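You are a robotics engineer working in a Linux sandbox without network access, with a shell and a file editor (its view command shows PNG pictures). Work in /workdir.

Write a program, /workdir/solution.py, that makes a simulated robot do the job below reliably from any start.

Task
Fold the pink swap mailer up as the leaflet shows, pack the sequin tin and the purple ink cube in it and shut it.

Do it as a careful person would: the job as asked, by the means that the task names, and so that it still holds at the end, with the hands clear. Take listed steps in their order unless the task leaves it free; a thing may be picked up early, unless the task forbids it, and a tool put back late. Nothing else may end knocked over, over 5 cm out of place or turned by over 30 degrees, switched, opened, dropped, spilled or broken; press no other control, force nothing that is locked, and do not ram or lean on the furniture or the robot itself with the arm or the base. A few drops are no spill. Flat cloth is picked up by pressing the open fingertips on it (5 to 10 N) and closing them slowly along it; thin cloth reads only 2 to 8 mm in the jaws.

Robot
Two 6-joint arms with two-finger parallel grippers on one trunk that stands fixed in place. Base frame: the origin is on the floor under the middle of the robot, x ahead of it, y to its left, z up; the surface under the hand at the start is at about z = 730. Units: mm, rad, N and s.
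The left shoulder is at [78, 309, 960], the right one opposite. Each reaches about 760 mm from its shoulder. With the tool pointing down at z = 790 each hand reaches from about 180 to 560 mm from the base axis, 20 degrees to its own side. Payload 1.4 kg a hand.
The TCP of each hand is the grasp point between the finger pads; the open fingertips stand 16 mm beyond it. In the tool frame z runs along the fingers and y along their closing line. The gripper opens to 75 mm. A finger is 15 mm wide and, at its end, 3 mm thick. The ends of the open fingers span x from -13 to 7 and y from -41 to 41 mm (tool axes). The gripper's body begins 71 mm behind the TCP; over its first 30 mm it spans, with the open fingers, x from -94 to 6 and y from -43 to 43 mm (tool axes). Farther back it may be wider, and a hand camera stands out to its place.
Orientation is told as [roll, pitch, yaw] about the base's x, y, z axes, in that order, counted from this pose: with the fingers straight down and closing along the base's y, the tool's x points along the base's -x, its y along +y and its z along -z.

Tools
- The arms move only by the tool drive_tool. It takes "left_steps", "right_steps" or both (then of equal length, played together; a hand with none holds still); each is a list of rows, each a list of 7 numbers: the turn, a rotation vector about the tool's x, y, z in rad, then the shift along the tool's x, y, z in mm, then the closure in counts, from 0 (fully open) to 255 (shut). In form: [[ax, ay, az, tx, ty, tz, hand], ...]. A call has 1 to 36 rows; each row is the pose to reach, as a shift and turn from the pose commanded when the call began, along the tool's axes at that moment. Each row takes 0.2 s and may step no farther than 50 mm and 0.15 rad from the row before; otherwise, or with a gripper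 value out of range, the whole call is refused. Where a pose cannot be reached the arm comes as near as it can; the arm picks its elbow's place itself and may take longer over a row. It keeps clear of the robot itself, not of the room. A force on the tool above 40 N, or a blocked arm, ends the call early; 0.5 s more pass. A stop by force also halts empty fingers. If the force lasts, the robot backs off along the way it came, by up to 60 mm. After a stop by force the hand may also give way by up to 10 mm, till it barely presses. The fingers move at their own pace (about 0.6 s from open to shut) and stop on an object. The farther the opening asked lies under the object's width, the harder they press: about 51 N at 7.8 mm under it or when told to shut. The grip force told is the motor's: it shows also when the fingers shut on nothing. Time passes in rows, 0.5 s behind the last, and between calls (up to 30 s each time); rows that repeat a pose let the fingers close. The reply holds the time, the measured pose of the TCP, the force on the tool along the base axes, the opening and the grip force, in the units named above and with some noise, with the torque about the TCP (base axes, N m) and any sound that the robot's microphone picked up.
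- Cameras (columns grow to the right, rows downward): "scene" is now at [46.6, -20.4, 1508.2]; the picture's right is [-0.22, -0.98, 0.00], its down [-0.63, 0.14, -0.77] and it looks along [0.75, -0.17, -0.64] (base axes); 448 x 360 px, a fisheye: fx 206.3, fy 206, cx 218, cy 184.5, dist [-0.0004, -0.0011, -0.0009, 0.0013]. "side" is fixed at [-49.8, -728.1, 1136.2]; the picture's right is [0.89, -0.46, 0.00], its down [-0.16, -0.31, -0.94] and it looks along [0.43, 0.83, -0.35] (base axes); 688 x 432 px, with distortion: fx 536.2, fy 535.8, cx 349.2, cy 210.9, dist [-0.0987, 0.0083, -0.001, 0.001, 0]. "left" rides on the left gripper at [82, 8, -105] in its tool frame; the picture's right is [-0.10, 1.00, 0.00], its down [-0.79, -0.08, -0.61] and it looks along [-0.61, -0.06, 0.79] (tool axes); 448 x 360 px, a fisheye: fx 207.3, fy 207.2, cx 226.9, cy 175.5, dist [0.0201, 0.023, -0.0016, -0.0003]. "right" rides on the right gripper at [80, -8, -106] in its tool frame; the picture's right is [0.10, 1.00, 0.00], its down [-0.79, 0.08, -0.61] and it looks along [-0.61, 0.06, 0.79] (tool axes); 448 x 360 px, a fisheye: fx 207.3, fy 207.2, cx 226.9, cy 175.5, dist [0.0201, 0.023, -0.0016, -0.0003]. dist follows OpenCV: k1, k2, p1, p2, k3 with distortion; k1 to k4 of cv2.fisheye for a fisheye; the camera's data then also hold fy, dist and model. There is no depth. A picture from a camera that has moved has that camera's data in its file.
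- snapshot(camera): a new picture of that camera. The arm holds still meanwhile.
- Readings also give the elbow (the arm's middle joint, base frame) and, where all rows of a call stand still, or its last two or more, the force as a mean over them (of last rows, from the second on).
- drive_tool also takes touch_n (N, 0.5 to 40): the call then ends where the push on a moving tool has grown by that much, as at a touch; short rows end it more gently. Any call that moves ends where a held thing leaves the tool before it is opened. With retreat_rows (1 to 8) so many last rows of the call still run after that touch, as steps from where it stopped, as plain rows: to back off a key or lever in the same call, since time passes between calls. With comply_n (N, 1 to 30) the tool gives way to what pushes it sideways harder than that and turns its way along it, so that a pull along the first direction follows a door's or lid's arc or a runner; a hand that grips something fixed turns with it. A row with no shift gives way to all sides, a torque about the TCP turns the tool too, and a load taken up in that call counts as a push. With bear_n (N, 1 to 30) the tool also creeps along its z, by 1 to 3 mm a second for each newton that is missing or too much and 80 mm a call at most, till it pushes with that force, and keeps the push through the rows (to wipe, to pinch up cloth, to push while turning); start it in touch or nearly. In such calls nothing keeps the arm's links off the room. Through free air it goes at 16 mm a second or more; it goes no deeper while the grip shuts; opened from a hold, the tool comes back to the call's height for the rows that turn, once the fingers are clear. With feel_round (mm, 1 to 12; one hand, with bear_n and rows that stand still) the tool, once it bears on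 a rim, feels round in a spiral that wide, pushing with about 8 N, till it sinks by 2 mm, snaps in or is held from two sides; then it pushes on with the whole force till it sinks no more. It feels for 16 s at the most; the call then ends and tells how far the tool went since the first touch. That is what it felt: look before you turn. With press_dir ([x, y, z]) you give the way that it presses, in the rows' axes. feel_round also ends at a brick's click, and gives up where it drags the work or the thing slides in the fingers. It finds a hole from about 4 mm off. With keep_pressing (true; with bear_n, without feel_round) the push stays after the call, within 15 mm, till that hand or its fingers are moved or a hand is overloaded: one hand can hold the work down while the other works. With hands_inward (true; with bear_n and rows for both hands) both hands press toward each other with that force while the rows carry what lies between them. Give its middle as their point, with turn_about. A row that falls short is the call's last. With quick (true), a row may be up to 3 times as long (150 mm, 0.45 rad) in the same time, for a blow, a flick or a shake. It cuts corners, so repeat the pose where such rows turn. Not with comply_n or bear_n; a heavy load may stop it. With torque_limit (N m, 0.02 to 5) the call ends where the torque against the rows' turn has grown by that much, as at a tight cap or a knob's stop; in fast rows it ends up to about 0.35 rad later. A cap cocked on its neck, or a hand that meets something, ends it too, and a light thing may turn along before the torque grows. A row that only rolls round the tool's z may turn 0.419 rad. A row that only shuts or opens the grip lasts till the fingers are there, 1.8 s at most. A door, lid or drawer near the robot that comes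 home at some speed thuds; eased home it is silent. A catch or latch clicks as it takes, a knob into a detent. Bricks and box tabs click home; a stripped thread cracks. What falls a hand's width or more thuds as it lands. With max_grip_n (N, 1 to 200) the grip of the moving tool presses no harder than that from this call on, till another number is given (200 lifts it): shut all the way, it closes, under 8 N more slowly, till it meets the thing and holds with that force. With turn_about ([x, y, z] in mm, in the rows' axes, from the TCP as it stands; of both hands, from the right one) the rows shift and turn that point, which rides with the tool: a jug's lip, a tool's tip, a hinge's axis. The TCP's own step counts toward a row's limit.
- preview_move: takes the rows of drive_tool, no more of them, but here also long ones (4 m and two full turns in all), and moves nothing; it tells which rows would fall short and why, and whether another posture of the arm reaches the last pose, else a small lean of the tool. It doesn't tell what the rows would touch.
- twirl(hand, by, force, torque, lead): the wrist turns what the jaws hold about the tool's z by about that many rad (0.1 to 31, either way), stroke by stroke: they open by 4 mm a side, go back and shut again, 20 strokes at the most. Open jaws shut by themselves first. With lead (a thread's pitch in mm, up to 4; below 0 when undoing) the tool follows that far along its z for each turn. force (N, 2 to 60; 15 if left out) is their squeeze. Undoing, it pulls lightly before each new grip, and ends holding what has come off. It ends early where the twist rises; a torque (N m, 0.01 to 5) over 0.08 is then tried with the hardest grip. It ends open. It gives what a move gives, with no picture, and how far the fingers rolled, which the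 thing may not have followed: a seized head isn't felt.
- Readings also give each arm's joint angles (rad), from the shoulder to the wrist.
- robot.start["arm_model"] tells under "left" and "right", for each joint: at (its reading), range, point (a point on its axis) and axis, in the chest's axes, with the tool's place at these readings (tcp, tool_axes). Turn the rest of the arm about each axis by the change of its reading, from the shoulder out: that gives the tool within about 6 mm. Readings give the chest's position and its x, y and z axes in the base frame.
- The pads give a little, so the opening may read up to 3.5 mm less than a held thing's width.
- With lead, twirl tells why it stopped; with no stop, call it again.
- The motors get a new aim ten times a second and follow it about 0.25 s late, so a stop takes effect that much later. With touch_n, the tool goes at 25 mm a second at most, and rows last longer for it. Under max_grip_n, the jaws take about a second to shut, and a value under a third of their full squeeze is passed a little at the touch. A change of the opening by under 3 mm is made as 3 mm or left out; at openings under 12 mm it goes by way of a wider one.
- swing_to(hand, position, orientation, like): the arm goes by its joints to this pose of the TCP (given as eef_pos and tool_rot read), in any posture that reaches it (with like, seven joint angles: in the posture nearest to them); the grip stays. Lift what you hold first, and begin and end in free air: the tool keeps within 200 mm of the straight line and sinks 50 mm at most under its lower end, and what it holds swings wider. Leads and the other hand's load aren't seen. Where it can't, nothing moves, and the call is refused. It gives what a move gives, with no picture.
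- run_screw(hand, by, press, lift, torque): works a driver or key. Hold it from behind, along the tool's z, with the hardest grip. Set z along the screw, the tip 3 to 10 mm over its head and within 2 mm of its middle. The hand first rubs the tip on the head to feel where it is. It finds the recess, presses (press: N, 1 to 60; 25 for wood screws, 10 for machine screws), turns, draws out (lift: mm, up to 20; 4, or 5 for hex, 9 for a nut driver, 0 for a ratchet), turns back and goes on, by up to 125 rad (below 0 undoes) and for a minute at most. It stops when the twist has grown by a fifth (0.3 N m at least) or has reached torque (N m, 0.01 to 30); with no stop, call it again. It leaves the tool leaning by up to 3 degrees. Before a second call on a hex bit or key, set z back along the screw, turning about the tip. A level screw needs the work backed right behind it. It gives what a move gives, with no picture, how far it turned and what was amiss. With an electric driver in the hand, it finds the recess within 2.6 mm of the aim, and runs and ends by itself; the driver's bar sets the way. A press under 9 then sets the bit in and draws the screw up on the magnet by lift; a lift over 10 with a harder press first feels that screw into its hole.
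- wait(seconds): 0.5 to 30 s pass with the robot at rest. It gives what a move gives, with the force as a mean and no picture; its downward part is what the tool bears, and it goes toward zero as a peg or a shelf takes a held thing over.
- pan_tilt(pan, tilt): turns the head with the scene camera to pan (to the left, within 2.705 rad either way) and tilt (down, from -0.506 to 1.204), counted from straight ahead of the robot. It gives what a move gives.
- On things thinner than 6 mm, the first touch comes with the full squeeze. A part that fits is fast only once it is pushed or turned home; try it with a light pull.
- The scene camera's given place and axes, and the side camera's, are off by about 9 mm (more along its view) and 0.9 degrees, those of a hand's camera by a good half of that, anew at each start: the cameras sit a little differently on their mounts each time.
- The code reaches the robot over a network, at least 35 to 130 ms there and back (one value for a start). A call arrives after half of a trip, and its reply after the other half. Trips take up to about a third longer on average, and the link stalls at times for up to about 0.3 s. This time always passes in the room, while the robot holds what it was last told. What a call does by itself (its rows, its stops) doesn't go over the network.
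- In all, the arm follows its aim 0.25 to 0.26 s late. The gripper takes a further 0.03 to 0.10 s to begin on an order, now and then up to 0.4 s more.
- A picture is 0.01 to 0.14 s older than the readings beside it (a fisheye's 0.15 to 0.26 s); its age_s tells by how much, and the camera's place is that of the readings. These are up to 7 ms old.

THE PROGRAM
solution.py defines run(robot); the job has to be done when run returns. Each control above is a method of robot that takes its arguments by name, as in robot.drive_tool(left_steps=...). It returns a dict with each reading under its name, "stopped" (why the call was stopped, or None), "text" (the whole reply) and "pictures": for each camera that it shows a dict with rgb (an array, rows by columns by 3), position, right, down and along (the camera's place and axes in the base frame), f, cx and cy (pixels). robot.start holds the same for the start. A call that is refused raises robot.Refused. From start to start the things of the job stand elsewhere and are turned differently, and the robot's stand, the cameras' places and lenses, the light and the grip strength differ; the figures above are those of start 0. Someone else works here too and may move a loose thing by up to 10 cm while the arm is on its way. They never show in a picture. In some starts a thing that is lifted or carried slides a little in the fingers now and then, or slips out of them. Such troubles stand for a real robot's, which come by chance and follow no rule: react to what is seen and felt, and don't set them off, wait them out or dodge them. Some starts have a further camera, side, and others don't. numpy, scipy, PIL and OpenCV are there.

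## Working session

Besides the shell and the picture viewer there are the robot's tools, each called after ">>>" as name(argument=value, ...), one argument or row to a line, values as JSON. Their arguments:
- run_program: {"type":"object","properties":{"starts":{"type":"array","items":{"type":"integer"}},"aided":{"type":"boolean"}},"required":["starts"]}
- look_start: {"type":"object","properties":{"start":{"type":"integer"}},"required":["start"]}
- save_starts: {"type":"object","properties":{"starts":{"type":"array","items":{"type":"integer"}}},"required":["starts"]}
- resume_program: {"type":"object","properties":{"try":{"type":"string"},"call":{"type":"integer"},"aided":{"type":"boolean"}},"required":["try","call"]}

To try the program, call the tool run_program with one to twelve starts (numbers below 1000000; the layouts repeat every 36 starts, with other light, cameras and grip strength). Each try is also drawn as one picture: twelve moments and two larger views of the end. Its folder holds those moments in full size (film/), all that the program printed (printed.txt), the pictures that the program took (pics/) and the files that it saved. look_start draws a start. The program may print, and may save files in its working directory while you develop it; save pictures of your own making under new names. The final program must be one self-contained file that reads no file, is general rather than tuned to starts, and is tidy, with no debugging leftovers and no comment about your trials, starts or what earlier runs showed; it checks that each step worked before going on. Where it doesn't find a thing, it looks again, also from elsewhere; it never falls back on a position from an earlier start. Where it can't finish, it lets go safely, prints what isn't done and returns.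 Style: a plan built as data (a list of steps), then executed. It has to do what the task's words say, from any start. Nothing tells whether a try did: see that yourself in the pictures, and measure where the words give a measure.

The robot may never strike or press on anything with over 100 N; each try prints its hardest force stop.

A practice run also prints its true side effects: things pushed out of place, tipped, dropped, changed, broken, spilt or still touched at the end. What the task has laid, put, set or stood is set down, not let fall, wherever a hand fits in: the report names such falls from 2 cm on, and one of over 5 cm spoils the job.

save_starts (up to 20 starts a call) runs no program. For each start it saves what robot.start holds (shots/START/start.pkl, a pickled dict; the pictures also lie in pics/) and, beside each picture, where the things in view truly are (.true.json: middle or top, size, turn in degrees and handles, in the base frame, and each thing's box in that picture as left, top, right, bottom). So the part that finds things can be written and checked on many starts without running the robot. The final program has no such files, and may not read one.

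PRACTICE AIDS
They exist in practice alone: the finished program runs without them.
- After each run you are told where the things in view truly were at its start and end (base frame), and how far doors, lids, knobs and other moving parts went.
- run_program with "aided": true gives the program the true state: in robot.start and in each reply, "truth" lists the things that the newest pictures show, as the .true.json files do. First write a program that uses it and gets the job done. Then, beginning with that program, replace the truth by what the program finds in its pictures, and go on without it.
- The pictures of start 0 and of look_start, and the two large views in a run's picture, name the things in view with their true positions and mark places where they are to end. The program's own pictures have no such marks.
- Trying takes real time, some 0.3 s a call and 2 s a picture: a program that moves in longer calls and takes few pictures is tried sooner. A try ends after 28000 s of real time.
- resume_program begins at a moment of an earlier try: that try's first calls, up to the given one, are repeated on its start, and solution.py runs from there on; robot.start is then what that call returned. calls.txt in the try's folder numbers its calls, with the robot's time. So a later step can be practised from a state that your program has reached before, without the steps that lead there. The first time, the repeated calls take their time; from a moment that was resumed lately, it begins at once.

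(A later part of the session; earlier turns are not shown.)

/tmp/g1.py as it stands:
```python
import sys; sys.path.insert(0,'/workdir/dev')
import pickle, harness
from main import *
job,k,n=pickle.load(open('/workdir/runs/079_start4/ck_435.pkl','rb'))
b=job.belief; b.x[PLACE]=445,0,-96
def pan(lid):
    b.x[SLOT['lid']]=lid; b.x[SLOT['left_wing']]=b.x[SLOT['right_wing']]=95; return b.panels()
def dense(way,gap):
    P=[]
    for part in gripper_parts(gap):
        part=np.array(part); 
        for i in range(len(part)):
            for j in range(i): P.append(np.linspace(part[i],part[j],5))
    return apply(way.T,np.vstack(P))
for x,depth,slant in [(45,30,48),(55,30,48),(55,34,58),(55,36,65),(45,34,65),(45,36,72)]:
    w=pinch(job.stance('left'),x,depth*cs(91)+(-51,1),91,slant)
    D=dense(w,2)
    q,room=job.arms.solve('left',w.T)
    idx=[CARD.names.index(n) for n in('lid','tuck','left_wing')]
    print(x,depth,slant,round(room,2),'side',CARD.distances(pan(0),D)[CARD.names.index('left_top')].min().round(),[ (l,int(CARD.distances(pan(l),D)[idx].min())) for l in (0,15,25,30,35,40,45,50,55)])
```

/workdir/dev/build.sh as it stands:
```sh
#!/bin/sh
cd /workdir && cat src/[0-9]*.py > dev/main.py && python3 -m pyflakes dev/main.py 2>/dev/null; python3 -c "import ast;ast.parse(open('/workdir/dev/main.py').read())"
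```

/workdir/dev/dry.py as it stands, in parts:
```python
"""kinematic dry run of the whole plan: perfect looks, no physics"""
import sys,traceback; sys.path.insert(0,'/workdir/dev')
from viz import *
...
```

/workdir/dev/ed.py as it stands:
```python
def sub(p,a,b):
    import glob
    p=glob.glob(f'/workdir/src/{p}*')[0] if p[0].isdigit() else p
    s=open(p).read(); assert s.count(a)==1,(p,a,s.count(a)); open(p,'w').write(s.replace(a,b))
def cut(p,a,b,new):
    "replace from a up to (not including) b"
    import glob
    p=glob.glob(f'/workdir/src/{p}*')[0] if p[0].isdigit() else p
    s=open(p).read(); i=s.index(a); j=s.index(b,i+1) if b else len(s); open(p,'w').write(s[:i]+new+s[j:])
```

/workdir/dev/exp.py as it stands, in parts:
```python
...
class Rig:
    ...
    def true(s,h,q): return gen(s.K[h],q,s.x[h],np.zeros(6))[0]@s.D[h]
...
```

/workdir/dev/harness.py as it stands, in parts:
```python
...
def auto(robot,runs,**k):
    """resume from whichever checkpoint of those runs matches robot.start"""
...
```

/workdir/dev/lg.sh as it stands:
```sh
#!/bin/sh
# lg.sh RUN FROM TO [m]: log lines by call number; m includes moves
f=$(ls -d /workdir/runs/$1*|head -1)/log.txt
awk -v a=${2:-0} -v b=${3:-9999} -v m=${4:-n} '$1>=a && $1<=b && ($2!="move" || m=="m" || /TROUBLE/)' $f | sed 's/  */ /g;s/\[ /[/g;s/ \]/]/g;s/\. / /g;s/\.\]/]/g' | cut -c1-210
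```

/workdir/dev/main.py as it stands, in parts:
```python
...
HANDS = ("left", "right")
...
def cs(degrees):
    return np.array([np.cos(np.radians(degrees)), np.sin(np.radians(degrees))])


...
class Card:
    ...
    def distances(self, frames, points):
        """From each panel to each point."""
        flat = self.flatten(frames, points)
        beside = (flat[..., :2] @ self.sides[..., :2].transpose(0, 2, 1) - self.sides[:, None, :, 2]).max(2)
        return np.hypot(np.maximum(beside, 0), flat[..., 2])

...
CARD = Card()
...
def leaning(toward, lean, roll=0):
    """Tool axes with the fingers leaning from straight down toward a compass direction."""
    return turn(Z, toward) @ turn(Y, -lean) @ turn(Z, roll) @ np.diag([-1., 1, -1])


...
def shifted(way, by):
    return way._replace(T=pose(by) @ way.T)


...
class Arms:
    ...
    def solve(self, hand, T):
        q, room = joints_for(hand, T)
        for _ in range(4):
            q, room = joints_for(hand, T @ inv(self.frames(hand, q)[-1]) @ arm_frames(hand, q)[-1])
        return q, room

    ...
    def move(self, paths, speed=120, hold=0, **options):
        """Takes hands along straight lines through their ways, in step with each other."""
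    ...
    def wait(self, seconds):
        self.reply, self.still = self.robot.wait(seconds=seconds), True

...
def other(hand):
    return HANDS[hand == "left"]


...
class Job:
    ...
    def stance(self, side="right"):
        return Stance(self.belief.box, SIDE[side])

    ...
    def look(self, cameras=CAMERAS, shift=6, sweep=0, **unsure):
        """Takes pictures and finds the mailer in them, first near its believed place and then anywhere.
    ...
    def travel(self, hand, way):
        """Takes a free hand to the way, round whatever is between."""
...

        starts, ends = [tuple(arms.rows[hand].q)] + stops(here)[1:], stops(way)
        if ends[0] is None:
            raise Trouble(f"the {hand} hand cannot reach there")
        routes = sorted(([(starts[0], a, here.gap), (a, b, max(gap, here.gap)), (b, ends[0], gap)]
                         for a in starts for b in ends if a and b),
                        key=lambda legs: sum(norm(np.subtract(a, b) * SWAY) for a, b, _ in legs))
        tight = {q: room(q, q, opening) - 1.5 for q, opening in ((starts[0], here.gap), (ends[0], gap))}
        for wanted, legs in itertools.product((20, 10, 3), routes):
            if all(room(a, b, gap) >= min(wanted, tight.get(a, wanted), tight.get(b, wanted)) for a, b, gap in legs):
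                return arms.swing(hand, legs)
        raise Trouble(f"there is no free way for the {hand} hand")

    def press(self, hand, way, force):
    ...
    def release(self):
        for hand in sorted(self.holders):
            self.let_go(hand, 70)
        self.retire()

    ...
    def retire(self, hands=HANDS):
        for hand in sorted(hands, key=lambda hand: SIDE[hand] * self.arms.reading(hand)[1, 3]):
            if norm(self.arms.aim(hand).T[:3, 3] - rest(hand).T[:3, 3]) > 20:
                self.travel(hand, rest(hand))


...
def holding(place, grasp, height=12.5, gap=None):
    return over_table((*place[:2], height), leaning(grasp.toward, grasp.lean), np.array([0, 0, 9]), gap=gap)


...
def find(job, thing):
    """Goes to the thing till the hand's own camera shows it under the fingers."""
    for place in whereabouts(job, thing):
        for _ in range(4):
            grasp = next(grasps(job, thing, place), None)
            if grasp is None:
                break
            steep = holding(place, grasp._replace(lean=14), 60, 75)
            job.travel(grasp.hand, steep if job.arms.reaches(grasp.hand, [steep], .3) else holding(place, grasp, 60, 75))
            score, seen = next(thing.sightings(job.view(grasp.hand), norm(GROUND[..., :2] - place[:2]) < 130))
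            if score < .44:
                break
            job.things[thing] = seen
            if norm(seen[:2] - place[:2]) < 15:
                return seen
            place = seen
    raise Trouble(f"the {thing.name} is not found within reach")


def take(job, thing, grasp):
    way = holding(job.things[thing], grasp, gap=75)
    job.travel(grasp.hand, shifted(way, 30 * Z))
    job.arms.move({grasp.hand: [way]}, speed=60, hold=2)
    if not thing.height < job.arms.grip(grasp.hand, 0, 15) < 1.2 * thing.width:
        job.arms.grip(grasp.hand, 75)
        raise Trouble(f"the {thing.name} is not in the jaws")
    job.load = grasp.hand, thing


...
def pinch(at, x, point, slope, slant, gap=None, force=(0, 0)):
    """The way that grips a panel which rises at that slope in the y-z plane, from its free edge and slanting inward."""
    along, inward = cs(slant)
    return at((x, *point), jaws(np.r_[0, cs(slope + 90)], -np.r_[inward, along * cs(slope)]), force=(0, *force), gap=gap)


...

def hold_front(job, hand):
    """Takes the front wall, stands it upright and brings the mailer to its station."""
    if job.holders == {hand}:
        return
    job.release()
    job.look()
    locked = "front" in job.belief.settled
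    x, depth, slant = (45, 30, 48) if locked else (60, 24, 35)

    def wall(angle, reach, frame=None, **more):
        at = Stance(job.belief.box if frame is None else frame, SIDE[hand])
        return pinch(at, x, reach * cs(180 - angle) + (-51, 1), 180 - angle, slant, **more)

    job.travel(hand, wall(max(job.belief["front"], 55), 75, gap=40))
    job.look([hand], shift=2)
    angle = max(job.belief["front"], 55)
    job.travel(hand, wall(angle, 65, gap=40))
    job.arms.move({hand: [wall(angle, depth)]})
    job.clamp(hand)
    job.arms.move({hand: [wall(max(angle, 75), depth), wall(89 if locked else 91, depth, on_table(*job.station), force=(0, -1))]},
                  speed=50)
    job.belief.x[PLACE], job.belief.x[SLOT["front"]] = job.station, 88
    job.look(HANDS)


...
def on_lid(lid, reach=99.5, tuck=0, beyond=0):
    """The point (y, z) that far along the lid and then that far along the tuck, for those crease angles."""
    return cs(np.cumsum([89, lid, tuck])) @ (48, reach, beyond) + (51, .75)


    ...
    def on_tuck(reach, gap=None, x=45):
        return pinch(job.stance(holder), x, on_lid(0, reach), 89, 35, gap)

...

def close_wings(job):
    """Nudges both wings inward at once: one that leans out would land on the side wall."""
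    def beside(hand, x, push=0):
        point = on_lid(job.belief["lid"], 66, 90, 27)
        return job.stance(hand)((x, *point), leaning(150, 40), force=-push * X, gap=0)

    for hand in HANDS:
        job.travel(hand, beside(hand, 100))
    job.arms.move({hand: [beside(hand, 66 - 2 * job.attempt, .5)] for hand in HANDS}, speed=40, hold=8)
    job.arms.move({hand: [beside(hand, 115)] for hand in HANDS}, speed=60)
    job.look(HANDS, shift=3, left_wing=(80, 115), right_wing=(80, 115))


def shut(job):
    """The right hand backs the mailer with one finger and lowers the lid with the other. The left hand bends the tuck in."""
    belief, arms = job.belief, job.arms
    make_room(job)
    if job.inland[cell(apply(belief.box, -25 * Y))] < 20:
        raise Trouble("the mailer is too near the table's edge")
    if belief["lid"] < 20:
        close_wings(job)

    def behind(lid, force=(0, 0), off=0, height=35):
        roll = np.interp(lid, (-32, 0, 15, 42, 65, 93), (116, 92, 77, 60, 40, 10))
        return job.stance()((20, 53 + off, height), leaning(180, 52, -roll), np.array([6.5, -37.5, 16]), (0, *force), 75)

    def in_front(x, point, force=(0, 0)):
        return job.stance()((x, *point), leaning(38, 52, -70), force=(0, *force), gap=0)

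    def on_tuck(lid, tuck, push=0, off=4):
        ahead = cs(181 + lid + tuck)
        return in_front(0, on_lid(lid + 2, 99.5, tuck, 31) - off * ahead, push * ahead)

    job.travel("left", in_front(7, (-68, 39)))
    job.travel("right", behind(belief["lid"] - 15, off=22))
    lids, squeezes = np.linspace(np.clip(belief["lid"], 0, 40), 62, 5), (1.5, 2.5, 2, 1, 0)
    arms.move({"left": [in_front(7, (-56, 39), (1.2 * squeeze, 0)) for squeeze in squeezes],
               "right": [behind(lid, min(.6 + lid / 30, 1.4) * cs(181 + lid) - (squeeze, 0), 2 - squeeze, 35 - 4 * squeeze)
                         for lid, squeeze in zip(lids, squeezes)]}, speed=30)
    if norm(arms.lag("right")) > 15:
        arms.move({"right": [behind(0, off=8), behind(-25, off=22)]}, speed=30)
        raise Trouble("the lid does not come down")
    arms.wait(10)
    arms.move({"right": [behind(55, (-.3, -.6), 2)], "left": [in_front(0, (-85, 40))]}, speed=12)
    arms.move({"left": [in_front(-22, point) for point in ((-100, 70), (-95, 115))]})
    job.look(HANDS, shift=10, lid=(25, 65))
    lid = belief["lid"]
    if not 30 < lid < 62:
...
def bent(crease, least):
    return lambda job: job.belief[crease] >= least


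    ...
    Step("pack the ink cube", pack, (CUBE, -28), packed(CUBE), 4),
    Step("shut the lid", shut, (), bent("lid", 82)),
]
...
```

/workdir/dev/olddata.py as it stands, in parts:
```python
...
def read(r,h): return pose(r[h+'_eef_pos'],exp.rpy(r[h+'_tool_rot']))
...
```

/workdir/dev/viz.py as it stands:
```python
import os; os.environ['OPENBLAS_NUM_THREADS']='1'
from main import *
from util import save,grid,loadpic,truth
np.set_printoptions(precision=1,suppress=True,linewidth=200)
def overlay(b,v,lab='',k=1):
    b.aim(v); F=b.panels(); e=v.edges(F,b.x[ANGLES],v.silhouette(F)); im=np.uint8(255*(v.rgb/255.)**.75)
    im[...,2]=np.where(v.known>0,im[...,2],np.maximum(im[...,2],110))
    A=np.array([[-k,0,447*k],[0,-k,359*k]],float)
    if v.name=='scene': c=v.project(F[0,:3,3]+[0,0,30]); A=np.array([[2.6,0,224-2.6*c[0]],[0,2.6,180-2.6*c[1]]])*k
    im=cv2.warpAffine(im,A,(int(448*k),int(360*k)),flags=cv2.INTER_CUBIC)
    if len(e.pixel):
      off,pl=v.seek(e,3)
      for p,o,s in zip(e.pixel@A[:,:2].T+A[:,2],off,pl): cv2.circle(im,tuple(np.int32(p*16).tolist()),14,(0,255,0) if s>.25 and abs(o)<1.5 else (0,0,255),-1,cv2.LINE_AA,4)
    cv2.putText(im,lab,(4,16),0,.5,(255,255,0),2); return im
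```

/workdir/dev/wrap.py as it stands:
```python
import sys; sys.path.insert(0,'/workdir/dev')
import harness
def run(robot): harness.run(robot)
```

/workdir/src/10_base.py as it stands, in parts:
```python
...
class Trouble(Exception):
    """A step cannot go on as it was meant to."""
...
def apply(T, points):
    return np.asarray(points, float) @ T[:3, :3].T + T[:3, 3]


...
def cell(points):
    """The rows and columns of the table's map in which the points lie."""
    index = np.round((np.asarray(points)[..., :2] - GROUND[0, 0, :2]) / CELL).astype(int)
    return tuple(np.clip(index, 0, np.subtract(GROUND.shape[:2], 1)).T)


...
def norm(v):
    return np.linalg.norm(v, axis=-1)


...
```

```bash
cd /workdir && cat > /tmp/g3.py <<'EOF'
exec(open('/tmp/g1.py').read().split('for x,depth')[0])
N=CARD.names.index
for x,depth,slant in [(45,30,48),(45,36,55),(50,38,55),(45,38,58),(40,38,62),(45,40,62),(35,38,65),(40,40,66),(30,40,70),(22,38,70),(22,40,74)]:
    w=pinch(job.stance('left'),x,depth*cs(91)+(-51,1),91,slant)
    D=dense(w,2)
    q,room=job.arms.solve('left',w.T)
    print(x,depth,slant,round(room,2),'side',CARD.distances(pan(0),D)[N('left_top')].min().round(),*[ f"{l}:{CARD.distances(pan(l),D)[N('left_wing')].min():.0f}/{CARD.distances(pan(l),D)[N('tuck')].min():.0f}" for l in (0,10,15,20,25,30,35,40,45,50)])
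EOF
python3 /tmp/g3.py | sed 's/np.float64//g'; sed -i 's#f=$(ls -d /workdir/runs/$1\*|head -1)#f=$(ls -d /workdir/runs/$1 /workdir/runs/$1* 2>/dev/null|head -1)#' dev/lg.sh; for s in 4 5 20 27 2 6 7 8 9; do echo $s $(sh dev/lg.sh 079_start$s 380 999 | grep "look close_wings" | grep -o " L=[^ ]*"); done; grep -h "" runs/079_start6/printed.txt | head -3; python3 - <<'EOF'
import json,glob
for s in (2,6,7,8,9):
    f=sorted(glob.glob(f'/workdir/runs/079_start{s}/**/*.true.json',recursive=True))
    print(s,len(f))
EOF
```

```text
45 30 48 0.76 side 3.0 0:18/19 10:6/1 15:6/0 20:6/0 25:5/0 30:4/0 35:2/0 40:1/0 45:1/0 50:0/0
45 36 55 0.63 side 3.0 0:19/21 10:15/6 15:15/4 20:13/5 25:10/2 30:7/0 35:5/0 40:4/0 45:2/0 50:1/0
50 38 55 0.63 side 2.0 0:21/23 10:20/11 15:18/9 20:15/10 25:12/5 30:8/1 35:7/0 40:5/0 45:3/0 50:2/0
45 38 58 0.58 side 3.0 0:21/23 10:19/11 15:18/8 20:14/9 25:11/5 30:8/1 35:6/0 40:4/0 45:2/0 50:1/0
40 38 62 0.51 side 3.0 0:21/24 10:19/13 15:18/10 20:14/10 25:10/7 30:8/1 35:4/0 40:3/0 45:2/0 50:0/0
45 40 62 0.51 side 3.0 0:25/26 10:24/17 15:19/15 20:16/16 25:12/10 30:9/5 35:7/2 40:4/0 45:3/0 50:2/0
35 38 65 0.46 side 3.0 0:21/24 10:18/13 15:17/10 20:13/10 25:10/7 30:7/1 35:4/0 40:2/0 45:1/0 50:0/0
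40 40 66 0.44 side 2.0 0:25/28 10:24/19 15:19/17 20:15/17 25:12/12 30:8/7 35:6/3 40:4/0 45:2/0 50:2/0
30 40 70 0.38 side 3.0 0:22/27 10:19/16 15:18/13 20:13/13 25:10/9 30:7/4 35:4/0 40:2/0 45:1/0 50:0/0
22 38 70 0.39 side 4.0 0:19/24 10:11/10 15:11/6 20:10/5 25:8/4 30:4/0 35:2/0 40:0/0 45:0/0 50:0/0
22 40 74 0.32 side 2.0 0:21/28 10:16/15 15:15/12 20:13/11 25:9/9 30:6/3 35:3/1 40:1/0 45:0/0 50:0/0
4 L=-13 L=-5 L=-5
5 L=-13 L=-12 L=-11
20 L=-14/-15 L=-6 L=-6
27 L=-9 L=-6 L=-8
2 L=-13/-14
6 L=-17/-18
7 L=-16/-17
8 L=-18/-19
9 L=-15/-17
2 0
6 0
7 0
8 0
9 0
```

```bash
cd /workdir && cat > /tmp/e.py <<'EOF'
import sys; sys.path.insert(0,'/workdir/dev')
from ed import *
sub('86','def hold_front(job, hand):','def hold_front(job, hand, grip=None):')
sub('86','x, depth, slant = (45, 30, 48) if locked else (60, 24, 35)','x, depth, slant = grip or ((45, 30, 48) if locked else (60, 24, 35))')
cut('88','def shut(job):','    def on_tuck(lid, tuck, push=0, off=4):','''def shut(job):
    """The right hand backs the mailer and lowers the lid. The left hand stops it in front, and then bends the tuck in."""
    belief, arms, behind = job.belief, job.arms, partial(behind_lid, job)
    if job.attempt and belief["lid"] < 20:
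        bend_lid(job)
    if job.inland[cell(apply(belief.box, -25 * Y))] < 20:
        raise Trouble("the mailer is too near the table's edge")
    if belief["lid"] < 20:
        close_wings(job)

    def in_front(x, point, force=(0, 0)):
        return job.stance()((x, *point), leaning(38, 52, -70), force=(0, *force), gap=0)

''')
cut('88','    job.travel("left", in_front(7, (-68, 39)))','    if norm(arms.lag("right")) > 15:','''    job.travel("left", in_front(-24, (-68, 38)))
    job.travel("right", behind(belief["lid"] - 15, off=22))
    pushes = [(lid, min(.6 + lid / 30, 1.4) * cs(181 + lid)) for lid in np.linspace(np.clip(belief["lid"], 0, 40), 62, 5)]
    arms.move({"left": [in_front(-24, (-56, 38), (-push[0], 0)) for _, push in pushes],
               "right": [behind(lid, push, 2) for lid, push in pushes]}, speed=30)
''')
sub('88','def close_wings(job):','''def behind_lid(job, lid, force=(0, 0), off=0):
    """The open right hand with one finger at the back wall, rolled so that the other has the lid at that angle."""
    roll = np.interp(lid, (-32, 0, 15, 42, 65, 93), (116, 92, 77, 60, 40, 10))
    return job.stance()((20, 53 + off, 35), leaning(180, 52, -roll), np.array([6.5, -37.5, 16]), (0, *force), 75)


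def bend_lid(job):
    """Gives the lid a forward set while the front wall is held: pushed from upright, it would tip the mailer over."""
    hold_front(job, "left", (45, 37, 58))
    arms, behind = job.arms, partial(behind_lid, job)
    job.travel("right", behind(job.belief["lid"] - 15, off=22))
    pushes = [behind(lid, push * cs(181 + lid), 2) for lid, push in ((0, .6), (15, 1.4), (38, 2))]
    arms.move({"right": pushes, "left": [arms.aim("left", force=-way.force - 2 * Z) for way in pushes]}, speed=30)
    arms.wait(15)
    arms.move({"right": [behind(10, off=4), behind(-15, off=22)], "left": [arms.aim("left", force=-Z)]}, speed=40)
    job.release()
    job.look(lid=(-15, 20))


def close_wings(job):''')
sub('99','    Step("shut the lid"','    Step("bend the lid forward", bend_lid, (), bent("lid", -3)),\n    Step("shut the lid"')
EOF
python3 /tmp/e.py; sed -n 1,22p src/10_base.py; grep -n "in_front(-22\|lids" runs/079_start4/*.py | head; ls runs/079_start4 | head -40 | tr '\n' ' '; git status 2>/dev/null | head -2
```

```text
"""Folds a flat mailer into a box, packs a tin and an ink cube in it and shuts it.

The arms are soft and their readings are off, so one running estimate (Belief) holds the errors
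of both arms and of the head camera together with the mailer's place and its 16 crease angles,
and every picture refines it. The job itself is the list PLAN at the end of this file.

Lengths are in mm, forces in N, joint angles in rad and all other angles in degrees. The mailer's
own frame lies under the middle of its base: x to its right, y to its back (the lid's side), z up.
"""
import itertools
from collections import namedtuple
from functools import lru_cache

import cv2
import numpy as np
from scipy.optimize import least_squares
from scipy.spatial.transform import Rotation

HANDS = ("left", "right")
SIDE = {"left": -1, "right": 1}
TABLE = 730.0
X, Y, Z = np.eye(3)
calls.txt ck_117.pkl ck_130.pkl ck_143.pkl ck_172.pkl ck_184.pkl ck_197.pkl ck_211.pkl ck_22.pkl ck_233.pkl ck_240.pkl ck_258.pkl ck_284.pkl ck_291.pkl ck_309.pkl ck_335.pkl ck_358.pkl ck_387.pkl ck_397.pkl ck_40.pkl ck_416.pkl ck_435.pkl ck_44.pkl ck_5.pkl ck_58.pkl ck_73.pkl film film.png log.txt ov pics printed.txt solution.py 
```

```bash
cd /workdir && cat > /tmp/e.py <<'EOF'
import sys; sys.path.insert(0,'/workdir/dev')
from ed import *
sub('10','from functools import lru_cache','from functools import lru_cache, partial')
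sub('70','''        for wanted, legs in itertools.product((20, 10, 3), routes):
            if all(room(a, b, gap) >= min(wanted, tight.get(a, wanted), tight.get(b, wanted)) for a, b, gap in legs):
''','''        for wanted, legs in itertools.product((20, 10, 3), routes):
            q = legs[1][0] if gap > here.gap else legs[1][1]
            swept = legs + [(q, q, opening) for opening in np.arange(*sorted((gap, here.gap)), 9)[1:]]
            if all(room(a, b, gap) >= min(wanted, tight.get(a, wanted), tight.get(b, wanted)) for a, b, gap in swept):
''')
sub('82','''            steep = holding(place, grasp._replace(lean=14), 60, 75)
''','''            steep = holding(place, grasp._replace(lean=14), 60, 75)
            job.retire([other(grasp.hand)])
''')
sub('82','''    job.travel(grasp.hand, shifted(way, 30 * Z))
''','''    job.retire([other(grasp.hand)])
    job.travel(grasp.hand, shifted(way, 30 * Z))
''')
EOF
python3 /tmp/e.py; sh dev/build.sh; cat > solution.py <<'EOF'
import sys; sys.path.insert(0,'/workdir/dev')
import harness
harness.TELL+=['shut','bend_lid']
def run(robot): harness.auto(robot,'079',first=25)
EOF
sh dev/lg.sh 079_start5 325 360 m | grep -A14 "STEP 19"
```

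```text
(no output)
```

>>> resume_program(
  try="079_start4",
  call=435,
  aided=true,
)

```text
start 4: the program ran to its end; ended at 952 s after 67 calls; force stops 0; side effects: none; picture: runs/082_start4/film.png
truly, at the start (base frame, mm): pink swap mailer middle [432.0, -82.0, 731.0], turned -164.0 degrees; sequin tin middle [594.0, -280.0, 739.0], turned 173.0 degrees; pink swap mailer inside top [433.0, -86.0, 732.0], turned -164.0 degrees; purple ink cube middle [531.0, 227.0, 739.0], turned 149.0 degrees; pink pennant middle [382.0, 535.0, 738.0], turned -90.0 degrees; teal pennant middle [382.0, 435.0, 738.0], turned -90.0 degrees; yellow pennant middle [452.0, 485.0, 738.0], turned -90.0 degrees; purple pennant middle [452.0, 410.0, 738.0], turned -90.0 degrees; beige release board middle [487.0, 482.0, 732.0], turned -90.0 degrees; letter c sticker middle [522.0, 535.0, 738.0], turned -90.0 degrees; letter r sticker middle [522.0, 435.0, 738.0], turned -90.0 degrees; letter u sticker middle [592.0, 485.0, 738.0], turned -90.0 degrees; letter t sticker middle [592.0, 410.0, 738.0], turned -90.0 degrees; layout page middle [482.0, 750.0, 731.0], turned -90.0 degrees; pink swap mailer right lid wing middle [387.0, -251.0, 731.0], turned to 0.0 degrees (shut 90.0, open 0.0); pink swap mailer tuck flap middle [492.0, -293.0, 731.0], turned to -0.0 degrees (shut 90.0, open 0.0)
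truly, at the end (base frame, mm): pink swap mailer middle [429.0, 12.0, 731.0], turned -93.0 degrees; sequin tin middle [416.0, -14.0, 741.0], turned 165.0 degrees; pink swap mailer inside top [433.0, 12.0, 732.0], turned -93.0 degrees; purple ink cube middle [427.0, 37.0, 741.0], turned 175.0 degrees; pink swap mailer right wall top middle [425.0, -66.0, 779.0], turned to 87.8 degrees (shut 90.0, open 0.0); pink swap mailer front wall middle [378.0, 15.0, 755.0], turned to 89.0 degrees (shut 90.0, open 0.0); pink swap mailer right lid wing middle [424.0, -58.0, 759.0], turned to 96.4 degrees (shut 90.0, open 0.0); pink swap mailer tuck flap middle [380.0, 15.0, 754.0], turned to 88.6 degrees (shut 90.0, open 0.0); pink swap mailer right inner wall middle [425.0, -63.0, 756.0], turned to 91.3 degrees (shut 90.0, open 0.0); pink swap mailer right outer wall middle [425.0, -69.0, 755.0], turned to 89.4 degrees (shut 90.0, open 0.0); pink swap mailer lid middle [429.0, 12.0, 777.0], turned to 90.9 degrees (shut 90.0, open 0.0); pink swap mailer left wall top middle [433.0, 91.0, 779.0], turned to 88.2 degrees (shut 90.0, open 0.0); pink swap mailer back wall middle [479.0, 10.0, 755.0], turned to 91.5 degrees (shut 90.0, open 0.0); pink swap mailer left lid wing middle [431.0, 83.0, 759.0], turned to 96.7 degrees (shut 90.0, open 0.0); pink swap mailer left inner wall middle [433.0, 88.0, 756.0], turned to 90.9 degrees (shut 90.0, open 0.0); pink swap mailer left outer wall middle [433.0, 93.0, 755.0], turned to 89.4 degrees (shut 90.0, open 0.0)
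truly, parts that move: pink swap mailer right lid wing turns from 90 (shut) to 0 (open) degrees: 0 at the start, 0 to 99.6 on the way, 96.4 at the end; pink swap mailer tuck flap turns from 90 (shut) to 0 (open) degrees: -0 at the start, -0 to 121.6 on the way, 88.6 at the end; pink swap mailer right wall top turns from 90 (shut) to 0 (open) degrees: 87.8 at the start, 87.8 to 87.8 on the way, 87.8 at the end; pink swap mailer left wall top turns from 90 (shut) to 0 (open) degrees: 88.2 at the start, 88.2 to 88.2 on the way, 88.2 at the end; pink swap mailer left inner wall turns from 90 (shut) to 0 (open) degrees: 90.9 at the start, 90.9 to 90.9 on the way, 90.9 at the end; pink swap mailer left outer wall turns from 90 (shut) to 0 (open) degrees: 89.4 at the start, 89.4 to 89.4 on the way, 89.4 at the end; pink swap mailer front wall turns from 90 (shut) to 0 (open) degrees: 89.3 at the start, 89 to 90.9 on the way, 89 at the end; pink swap mailer left lid wing turns from 90 (shut) to 0 (open) degrees: 91.5 at the start, 91.5 to 100.8 on the way, 96.7 at the end
resume 079_start4 ck_435.pkl 0.93
```

```bash
cd /workdir && sh dev/lg.sh 082_start4 435 520 m | grep -v let_go | cut -c1-150
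```

```text
435 STEP 25 bend the lid forward
438 look hold_front:1397 lrs [0.93] [442 2 -97] d [-5.7 -3.2 -0.9] L=-10 T=70 LW=93 RW=89/86 
441 look hold_front:1406 l [0.94] [441 1 -97] d [-6.9 -4.2 -1.2] L=-11/-11 T=70/69 LW=93/92 RW=88 
443 move hold_front:1409 l lag [0.8 -1.5 -0.9] F [0.2 -0.4 1.4] g 39.5
445 move hold_front:1411 l lag [1.7 0.7 0] F [0.1 1 2.1] g 1.5
448 look hold_front:1414 lr [0.9] [445 3 -96] d [-6.8 -3.3 -0.1] L=-11/-11 T=70/69 LW=94/92 RW=87/86 
450 move bend_lid:1599 r lag [-1.9 -9.7 -4.1] F [-0.6 4.8 1.1] g 74.9 l lag [3 0.3 0.3] F [0.6 -4.4 0.8] g 1.5
451 TRUE ([450.0, 5.0, 732.0], -96.0, 1) L=19 B=92 RW=86 T=69
453 move bend_lid:1601 r lag [1 1.5 -2] F [1.3 -4.7 1.9] g 74.9 l lag [2 1.2 0.2] F [-0.4 -0.6 1] g 1.5
454 TRUE ([450.0, 5.0, 731.0], -96.0, 0) L=3 RW=86 T=69
463 look bend_lid:1603 lrs [0.93] [443 5 -98] d [-6.4 -4.1 -0.6] L=2 T=71 LW=93/92 RW=88/86 
463 STEP 26 shut the lid
466 move close_wings:1614 l lag [8.3 -2.7 -0.9] F [-3.3 -0.1 0.6] g 0.0 r lag [-6.6 -2.7 -0.4] F [2.4 -1 0.2] g 0.0
467 move close_wings:1615 l lag [0.5 -1.7 1.5] F [0.4 0.6 0.4] g 0.0 r lag [1.7 -0.4 -0.4] F [-0.8 -0.3 -0.9] g 0.0
470 look close_wings:1616 lr [0.99] [444 5 -97] d [-4.7 -3.9 -0] L=2/0 T=71/69 LW=101/97 RW=99/96 
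473 move shut:1639 l lag [1.2 -0 0.9] F [0.8 -1.6 -0.3] g 0.0 r lag [2 -2.4 -3.9] F [-0.6 3.5 2.2] g 74.9
474 TRUE ([450.0, 9.0, 731.0], -100.0, 0) L=56 B=92 T=69 RW=96 LW=97
476 move shut:1645 r lag [0.8 1.9 -0.3] F [0.6 -0.3 0.1] g 74.9 l lag [0.4 -0.6 1.5] F [0.7 -0.2 -1] g 0.0
477 TRUE ([429.0, 11.0, 731.0], -92.0, 0) L=39 B=92 RW=96 T=68 LW=97
478 move shut:1646 l lag [0.1 -0.3 2.7] F [-0.4 -0.3 -1.7] g 0.0
479 TRUE ([429.0, 11.0, 731.0], -92.0, 0) L=39 B=92 T=68 RW=96 LW=97
482 look shut:1647 lr [0.86] [424 8 -91] d [-4.8 -2.8 0.6] L=39/39 T=67/68 LW=96/97 RW=97/96 
483 move shut:1651 l lag [0.6 -1.1 -1.1] F [0.4 0.2 -0.5] g 0.0 r lag [-0.2 -2.4 -1.8] F [1.3 -0.9 0.8] g 74.9
484 TRUE ([429.0, 11.0, 731.0], -92.0, 0) L=34 T=68 RW=96 LW=97
485 move shut:1652 l lag [0.7 -0.4 -0.8] F [-0.4 -2.1 1.1] g 0.0 r lag [-0.2 0.2 1.6] F [1.1 -0.3 1.2] g 74.9
486 TRUE ([431.0, 12.0, 731.0], -90.0, 0) T=117 L=44 RW=96 LW=97
487 move shut:1655 l lag [5 3.1 7.7] F [0 -0.5 -0.2] g 0.0 r lag [0.1 3 -1.9] F [-0.6 2.8 2.8] g 74.9
488 TRUE ([430.0, 12.0, 731.0], -91.0, 0) T=122 L=73 B=92 RW=96 LW=97
491 move shut:1658 l lag [-0.2 -2.1 0.6] F [0.8 1 -1.2] g 0.0 r lag [-0.5 2.5 3.6] F [0.8 1.1 1.9] g 74.9
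492 TRUE ([431.0, 13.0, 731.0], -93.0, 0) L=84 B=92 RW=96 T=96 LW=97
493 move shut:1659 r lag [-1.3 4.2 1.5] F [-1.7 2.4 2.6] g 74.9
494 TRUE ([429.0, 12.0, 731.0], -93.0, 0) L=91 RW=96 T=89 LW=97
496 move shut:1661 r lag [1.8 0.2 -1.4] F [0.9 -2.6 1.3] g 74.9
497 TRUE ([429.0, 12.0, 731.0], -93.0, 0) L=91 RW=96 T=89 LW=97
502 look shut:1664 lrs [0.97] [424 9 -93] d [-5.3 -3.4 -0.3] L=91/91 T=85/89 LW=96/97 RW=96/96 
502 END sim 952 real 174 cpu 7 pics 27
```

```bash
cd /workdir; cat > /tmp/g4.py <<'EOF'
exec(open('/tmp/g1.py').read().split('for x,depth')[0])
N=CARD.names.index
for o in [(150,40,0),(150,55,0),(150,45,30),(150,45,45),(160,50,30),(140,45,45),(150,50,-45),(150,50,-75)]:
  r=[]
  for hand in HANDS:
   for lid in (-5,10):
    w=job.stance(hand)((66,*on_lid(lid,66,90,27)),leaning(*o)); D=dense(w,0); q,room=job.arms.solve(hand,w.T)
    d=CARD.distances(pan(lid),D); r.append(f"{room:.2f} t{d[N('tuck')].min():.0f} l{d[N('lid')].min():.0f}")
  print(o,*r,sep=' | ')
EOF
python3 /tmp/g4.py; grep -n -A12 "STEP 19" runs/079_start5/log.txt | cut -c1-170
```

```text
(150, 40, 0) | 1.09 t0 l17 | 1.09 t0 l7 | 1.18 t0 l17 | 1.09 t0 l7
(150, 55, 0) | 0.90 t5 l21 | 0.90 t1 l12 | 0.89 t6 l21 | 0.81 t1 l12
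(150, 45, 30) | 0.93 t0 l21 | 0.95 t0 l20 | 1.00 t0 l21 | 0.92 t0 l20
(150, 45, 45) | 0.68 t5 l20 | 0.69 t0 l21 | 0.92 t5 l20 | 0.87 t0 l21
(160, 50, 30) | 0.74 t4 l21 | 0.75 t0 l20 | 0.96 t4 l21 | 0.88 t0 l20
(140, 45, 45) | 0.87 t4 l21 | 0.88 t0 l22 | 0.93 t4 l21 | 0.86 t0 l22
(150, 50, -45) | 0.92 t6 l15 | 0.93 t7 l7 | 1.02 t7 l15 | 0.94 t7 l7
(150, 50, -75) | 0.90 t18 l14 | 0.90 t16 l10 | 0.99 t18 l14 | 0.91 t17 l10
144:277 STEP 19 fold the right wing
145-278 move let_go:994 r lag [-1.1  0.1 -1.2] F [ 0.9 -2.2  0.3] g 1.6
146-280 move let_go:999 r lag [-1.3  2.7  3.1] F [-0.2  0.2 -1.3] g 23.4
147-286 look fold_wing:1501 lrs [0.98] [420.  -5. -91.] d [-0.7  2.3 -0.6]  L=-2 T=-0 
148-289 look fold_wing:1513 l [0.83] [422.  -6. -91.] d [ 0.6  1.2 -0.8]  L=-1/-2 T=-1/-1 
149-290 move fold_wing:1514 l lag [ 0.8 -0.8 -2.1] F [-0.1 -0.2  0. ] g 49.9
150-294 move fold_wing:1520 r lag [-25.   -5.2   2.7] F [ 5.6 -1.   2.9] g 1.2 l lag [  8.9 -12.   -2.6] F [-5.6 -0.1  2.8] g 1.6
151-295 move fold_wing:1521 r lag [ 8.5 -2.9 -9.1] F [0.7 0.  1.9] g 1.2 l lag [ 8.6 -3.3 -3.6] F [-1.6  0.7  0.1] g 1.6
152-296 move let_go:999 r lag [ 4.4  4.2 12. ] F [-2.5  0.8 -3.4] g 1.2
153-297 move let_go:994 l lag [-12.6   4.9  -9.4] F [1.8 0.  1.6] g 1.6
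154-299 move let_go:999 l lag [1.  0.5 3.9] F [-0.1 -0.7  0.2] g 23.4
155-303 look fold_wing:1524 lrs [0.7, 0.72, 0.74] [408. -36. -89.] d [ 2.7  6.7 -0.6] tilt6 L=-1/-3 T=-10/1! RW=40/25! 
156-303 PRINT fold the right wing: it did not come out as it should
```

```bash
cd /workdir && cat > /tmp/e.py <<'EOF'
import sys; sys.path.insert(0,'/workdir/dev')
from ed import *
sub('88','leaning(150, 40), force=-push * X','leaning(150, 50, -70), force=-push * X')
sub('88','behind(lid, push * cs(181 + lid), 2) for lid, push in ((0, .6), (15, 1.4), (38, 2))','behind(lid, push * cs(181 + lid), 4) for lid, push in ((0, .8), (15, 2), (38, 3))')
EOF
python3 /tmp/e.py; sh dev/build.sh; cp dev/wrap.py solution.py; time python3 dev/dry.py "[0,5,34,27]" 1 q s 2>&1 | tail -12
```

```text
roll the right side wall over an {'l': [(0.95, 5)], 'r': [(0.57, 2)], 'ped': [63, 63, 69], 'arms': [42, 42, 50]}
fold the left back ear in {'l': [(0.46, 3)], 'r': [(0.36, 3)], 'ped': [63, 63, 78], 'arms': [53, 56, 69]}
fold the left front ear in {'l': [(0.51, 2)], 'ped': [46, 50, 51], 'arms': [50, 53, 76]}
roll the left side wall over and {'l': [(0.6, 2)], 'r': [(0.75, 4)], 'ped': [54, 61, 66], 'arms': [24, 48, 68]}
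fold the right wing {'l': [(0.3, 3)], 'r': [(0.36, 3)], 'ped': [57, 61, 72], 'arms': [16, 25, 43]}
fold the left wing {'l': [(0.32, 3)], 'r': [(0.21, 3)], 'ped': [100, 100, 102], 'arms': [24, 30, 34]}
fold the tuck flap {'l': [(0.46, 3)], 'r': [(0.18, 3)], 'ped': [93, 97, 98], 'arms': [44, 45, 62]}
make room in front of the mailer {'l': [(0.46, 3)], 'r': [(0.36, 3)], 'ped': [104, 104, 104], 'arms': [92, 101, 112]}
pack the sequin tin {'r': [(0.29, 2)], 'ped': [25, 37, 79], 'arms': [266, 281, 304]}
pack the ink cube {'l': [(0.28, 2)], 'r': [(0.36, 3)], 'ped': [29, 37, 58], 'arms': [266, 281, 293]}
bend the lid forward {'l': [(0.46, 3)], 'r': [(0.36, 3)], 'ped': [62, 64, 67], 'arms': [52, 58, 82]}
shut the lid {'l': [(0.35, 2)], 'r': [(0.36, 3)], 'ped': [32, 39, 43], 'arms': [19, 22, 54]}
real	0m52.203s
user	0m50.507s
sys	0m0.178s
```

>>> run_program(
  starts=[0,1,3,5,10,11,12,13,14,20,27,34],
  aided=true,
)

```text
start 0: the program ran to its end; ended at 872 s after 460 calls; force stops 0; side effects: none; picture: runs/083_start0/film.png
truly, at the start (base frame, mm): pink swap mailer middle [412.0, -37.0, 731.0], turned 48.0 degrees; sequin tin middle [276.0, -311.0, 739.0], turned 41.0 degrees; pink swap mailer inside top [409.0, -35.0, 732.0], turned 48.0 degrees; purple ink cube middle [468.0, 210.0, 739.0], turned -111.0 degrees; pink swap mailer left front ear middle [399.0, -161.0, 731.0], turned to -0.0 degrees (shut 90.0, open 0.0); pink swap mailer left inner wall middle [307.0, -153.0, 731.0], turned to -0.0 degrees (shut 90.0, open 0.0); pink swap mailer left wall top middle [324.0, -134.0, 731.0], turned to -0.0 degrees (shut 90.0, open 0.0); pink swap mailer left outer wall middle [342.0, -115.0, 731.0], turned to -0.0 degrees (shut 90.0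, open 0.0); teal pennant middle [282.0, 485.0, 738.0], turned -90.0 degrees; purple pennant middle [352.0, 460.0, 738.0], turned -90.0 degrees; pink swap mailer front wall middle [468.0, -87.0, 731.0], turned to 0.0 degrees (shut 90.0, open 0.0); pink swap mailer left back ear middle [291.0, -62.0, 731.0], turned to 0.0 degrees (shut 90.0, open 0.0); yellow pennant middle [352.0, 535.0, 738.0], turned -90.0 degrees; pink pennant middle [282.0, 585.0, 738.0], turned -90.0 degrees; beige release board middle [387.0, 532.0, 732.0], turned -90.0 degrees; letter r sticker middle [422.0, 485.0, 738.0], turned -90.0 degrees
truly, at the end (base frame, mm): pink swap mailer middle [418.0, -2.0, 731.0], turned -94.0 degrees; sequin tin middle [407.0, -29.0, 741.0], turned -25.0 degrees; pink swap mailer inside top [422.0, -2.0, 732.0], turned -94.0 degrees; purple ink cube middle [416.0, 24.0, 741.0], turned -94.0 degrees; pink swap mailer right wall top middle [413.0, -81.0, 779.0], turned to 89.0 degrees (shut 90.0, open 0.0); pink swap mailer right back ear middle [442.0, -82.0, 753.0], turned to 89.4 degrees (shut 90.0, open 0.0); pink swap mailer front wall middle [367.0, 1.0, 755.0], turned to 89.1 degrees (shut 90.0, open 0.0); pink swap mailer right lid wing middle [412.0, -72.0, 759.0], turned to 96.3 degrees (shut 90.0, open 0.0); pink swap mailer right inner wall middle [413.0, -78.0, 756.0], turned to 90.1 degrees (shut 90.0, open 0.0); pink swap mailer right outer wall middle [413.0, -83.0, 755.0], turned to 89.4 degrees (shut 90.0, open 0.0); pink swap mailer lid middle [418.0, -2.0, 777.0], turned to 90.9 degrees (shut 90.0, open 0.0); pink swap mailer left front ear middle [394.0, 78.0, 754.0], turned to 89.4 degrees (shut 90.0, open 0.0); pink swap mailer left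 wall top middle [423.0, 77.0, 779.0], turned to 88.4 degrees (shut 90.0, open 0.0); pink swap mailer back wall middle [469.0, -5.0, 755.0], turned to 91.4 degrees (shut 90.0, open 0.0); pink swap mailer left lid wing middle [422.0, 69.0, 759.0], turned to 95.9 degrees (shut 90.0, open 0.0); pink swap mailer right front ear middle [384.0, -79.0, 754.0], turned to 89.4 degrees (shut 90.0, open 0.0)
truly, parts that move: pink swap mailer left front ear turns from 90 (shut) to 0 (open) degrees: -0 at the start, -0 to 154.1 on the way, 89.4 at the end; pink swap mailer left inner wall turns from 90 (shut) to 0 (open) degrees: -0 at the start, -0 to 108.2 on the way, 90.7 at the end; pink swap mailer left wall top turns from 90 (shut) to 0 (open) degrees: -0 at the start, -0 to 102.6 on the way, 88.4 at the end; pink swap mailer left outer wall turns from 90 (shut) to 0 (open) degrees: -0 at the start, -0 to 90.4 on the way, 89.4 at the end; pink swap mailer front wall turns from 90 (shut) to 0 (open) degrees: 0 at the start, 0 to 91.1 on the way, 89.1 at the end; pink swap mailer left back ear turns from 90 (shut) to 0 (open) degrees: 0 at the start, -57.7 to 144 on the way, 89.4 at the end; pink swap mailer right outer wall turns from 90 (shut) to 0 (open) degrees: -0 at the start, -0 to 90.5 on the way, 89.4 at the end; pink swap mailer right back ear turns from 90 (shut) to 0 (open) degrees: 0 at the start, -56 to 146.5 on the way, 89.4 at the end

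start 1: the program ran to its end; ended at 883 s after 467 calls; force stops 0; side effects: none; picture: runs/083_start1/film.png
truly, at the start (base frame, mm): pink swap mailer middle [507.0, -92.0, 731.0], turned -25.0 degrees; sequin tin middle [376.0, -281.0, 739.0], turned -133.0 degrees; pink swap mailer inside top [509.0, -88.0, 732.0], turned -25.0 degrees; purple ink cube middle [418.0, 294.0, 739.0], turned -170.0 degrees; pink swap mailer left front ear middle [385.0, -116.0, 731.0], turned to -0.0 degrees (shut 90.0, open 0.0); pink swap mailer left inner wall middle [365.0, -25.0, 731.0], turned to -0.0 degrees (shut 90.0, open 0.0); pink swap mailer front wall middle [475.0, -160.0, 731.0], turned to 0.0 degrees (shut 90.0, open 0.0); pink swap mailer left wall top middle [388.0, -36.0, 731.0], turned to -0.0 degrees (shut 90.0, open 0.0); pink swap mailer left outer wall middle [412.0, -47.0, 731.0], turned to -0.0 degrees (shut 90.0, open 0.0); pink swap mailer left back ear middle [447.0, 17.0, 731.0], turned to 0.0 degrees (shut 90.0, open 0.0); pink swap mailer left lid wing middle [490.0, 83.0, 731.0], turned to 0.0 degrees (shut 90.0, open 0.0); pink swap mailer right front ear middle [566.0, -201.0, 731.0], turned to -0.0 degrees (shut 90.0, open 0.0); pink swap mailer back wall middle [539.0, -24.0, 731.0], turned to -0.0 degrees (shut 90.0, open 0.0); pink swap mailer right outer wall middle [602.0, -137.0, 731.0], turned to -0.0 degrees (shut 90.0, open 0.0); pink swap mailer lid middle [570.0, 43.0, 731.0], turned to -0.0 degrees (shut 90.0, open 0.0); pink swap mailer right wall top middle [626.0, -148.0, 731.0], turned to -0.0 degrees (shut 90.0, open 0.0)
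truly, at the end (base frame, mm): pink swap mailer middle [423.0, 3.0, 731.0], turned -95.0 degrees; sequin tin middle [414.0, -21.0, 741.0], turned -142.0 degrees; pink swap mailer inside top [427.0, 3.0, 732.0], turned -95.0 degrees; purple ink cube middle [422.0, 29.0, 741.0], turned 174.0 degrees; pink swap mailer right wall top middle [416.0, -75.0, 779.0], turned to 89.1 degrees (shut 90.0, open 0.0); pink swap mailer right back ear middle [444.0, -77.0, 753.0], turned to 89.4 degrees (shut 90.0, open 0.0); pink swap mailer front wall middle [371.0, 8.0, 755.0], turned to 89.1 degrees (shut 90.0, open 0.0); pink swap mailer tuck flap middle [373.0, 8.0, 754.0], turned to 88.6 degrees (shut 90.0, open 0.0); pink swap mailer right lid wing middle [415.0, -67.0, 759.0], turned to 95.9 degrees (shut 90.0, open 0.0); pink swap mailer right inner wall middle [416.0, -72.0, 756.0], turned to 90.0 degrees (shut 90.0, open 0.0); pink swap mailer right outer wall middle [415.0, -77.0, 755.0], turned to 89.4 degrees (shut 90.0, open 0.0); pink swap mailer left front ear middle [400.0, 84.0, 754.0], turned to 89.4 degrees (shut 90.0, open 0.0); pink swap mailer left wall top middle [429.0, 82.0, 779.0], turned to 89.0 degrees (shut 90.0, open 0.0); pink swap mailer lid middle [422.0, 3.0, 777.0], turned to 90.9 degrees (shut 90.0, open 0.0); pink swap mailer left lid wing middle [427.0, 74.0, 760.0], turned to 97.3 degrees (shut 90.0, open 0.0); pink swap mailer back wall middle [473.0, -1.0, 755.0], turned to 91.4 degrees (shut 90.0, open 0.0)
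truly, parts that move: pink swap mailer left front ear turns from 90 (shut) to 0 (open) degrees: -0 at the start, -0 to 154 on the way, 89.4 at the end; pink swap mailer left inner wall turns from 90 (shut) to 0 (open) degrees: -0 at the start, -0 to 104.4 on the way, 90.2 at the end; pink swap mailer front wall turns from 90 (shut) to 0 (open) degrees: 0 at the start, 0 to 90.9 on the way, 89.1 at the end; pink swap mailer left wall top turns from 90 (shut) to 0 (open) degrees: -0 at the start, -0 to 103.3 on the way, 89 at the end; pink swap mailer left outer wall turns from 90 (shut) to 0 (open) degrees: -0 at the start, -0 to 90.5 on the way, 89.4 at the end; pink swap mailer left back ear turns from 90 (shut) to 0 (open) degrees: 0 at the start, -54.4 to 147.2 on the way, 89.4 at the end; pink swap mailer left lid wing turns from 90 (shut) to 0 (open) degrees: 0 at the start, 0 to 166.4 on the way, 97.3 at the end; pink swap mailer right front ear turns from 90 (shut) to 0 (open) degrees: -0 at the start, -0.1 to 155.7 on the way, 89.4 at the end

start 3: the program ran to its end; ended at 927 s after 485 calls; force stops 0; side effects: none; picture: runs/083_start3/film.png
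truly, at the start (base frame, mm): pink swap mailer middle [379.0, 140.0, 731.0], turned 154.0 degrees; sequin tin middle [322.0, -252.0, 739.0], turned 106.0 degrees; pink swap mailer inside top [377.0, 137.0, 732.0], turned 154.0 degrees; purple ink cube middle [318.0, 309.0, 739.0], turned -180.0 degrees; pink swap mailer right front ear middle [321.0, 250.0, 731.0], turned to -0.0 degrees (shut 90.0, open 0.0); pink swap mailer tuck flap middle [284.0, -57.0, 731.0], turned to -0.0 degrees (shut 90.0, open 0.0); pink swap mailer lid middle [315.0, 6.0, 731.0], turned to -0.0 degrees (shut 90.0, open 0.0); pink swap mailer right outer wall middle [285.0, 186.0, 731.0], turned to -0.0 degrees (shut 90.0, open 0.0); pink swap mailer right lid wing middle [233.0, 44.0, 731.0], turned to 0.0 degrees (shut 90.0, open 0.0); pink swap mailer right wall top middle [261.0, 197.0, 731.0], turned to -0.0 degrees (shut 90.0, open 0.0); pink swap mailer front wall middle [412.0, 208.0, 731.0], turned to 0.0 degrees (shut 90.0, open 0.0); pink swap mailer right inner wall middle [238.0, 209.0, 731.0], turned to -0.0 degrees (shut 90.0, open 0.0); pink swap mailer back wall middle [347.0, 73.0, 731.0], turned to -0.0 degrees (shut 90.0, open 0.0); pink swap mailer left lid wing middle [395.0, -34.0, 731.0], turned to 0.0 degrees (shut 90.0, open 0.0); pink swap mailer right back ear middle [257.0, 118.0, 731.0], turned to 0.0 degrees (shut 90.0, open 0.0); pink swap mailer left back ear middle [438.0, 31.0, 731.0], turned to 0.0 degrees (shut 90.0, open 0.0)
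truly, at the end (base frame, mm): pink swap mailer middle [423.0, 8.0, 731.0], turned -93.0 degrees; sequin tin middle [416.0, -19.0, 741.0], turned 61.0 degrees; pink swap mailer inside top [427.0, 8.0, 732.0], turned -93.0 degrees; purple ink cube middle [420.0, 32.0, 741.0], turned 88.0 degrees; pink swap mailer right wall top middle [419.0, -71.0, 779.0], turned to 88.2 degrees (shut 90.0, open 0.0); pink swap mailer right back ear middle [448.0, -72.0, 753.0], turned to 89.4 degrees (shut 90.0, open 0.0); pink swap mailer front wall middle [372.0, 10.0, 755.0], turned to 89.1 degrees (shut 90.0, open 0.0); pink swap mailer tuck flap middle [374.0, 10.0, 754.0], turned to 88.5 degrees (shut 90.0, open 0.0); pink swap mailer right lid wing middle [418.0, -62.0, 760.0], turned to 98.0 degrees (shut 90.0, open 0.0); pink swap mailer right inner wall middle [419.0, -68.0, 756.0], turned to 90.9 degrees (shut 90.0, open 0.0); pink swap mailer right outer wall middle [419.0, -73.0, 755.0], turned to 89.4 degrees (shut 90.0, open 0.0); pink swap mailer lid middle [423.0, 8.0, 777.0], turned to 90.9 degrees (shut 90.0, open 0.0); pink swap mailer left front ear middle [397.0, 88.0, 754.0], turned to 89.4 degrees (shut 90.0, open 0.0); pink swap mailer left wall top middle [427.0, 87.0, 779.0], turned to 88.0 degrees (shut 90.0, open 0.0); pink swap mailer back wall middle [473.0, 5.0, 755.0], turned to 91.4 degrees (shut 90.0, open 0.0); pink swap mailer left lid wing middle [425.0, 79.0, 759.0], turned to 95.4 degrees (shut 90.0, open 0.0)
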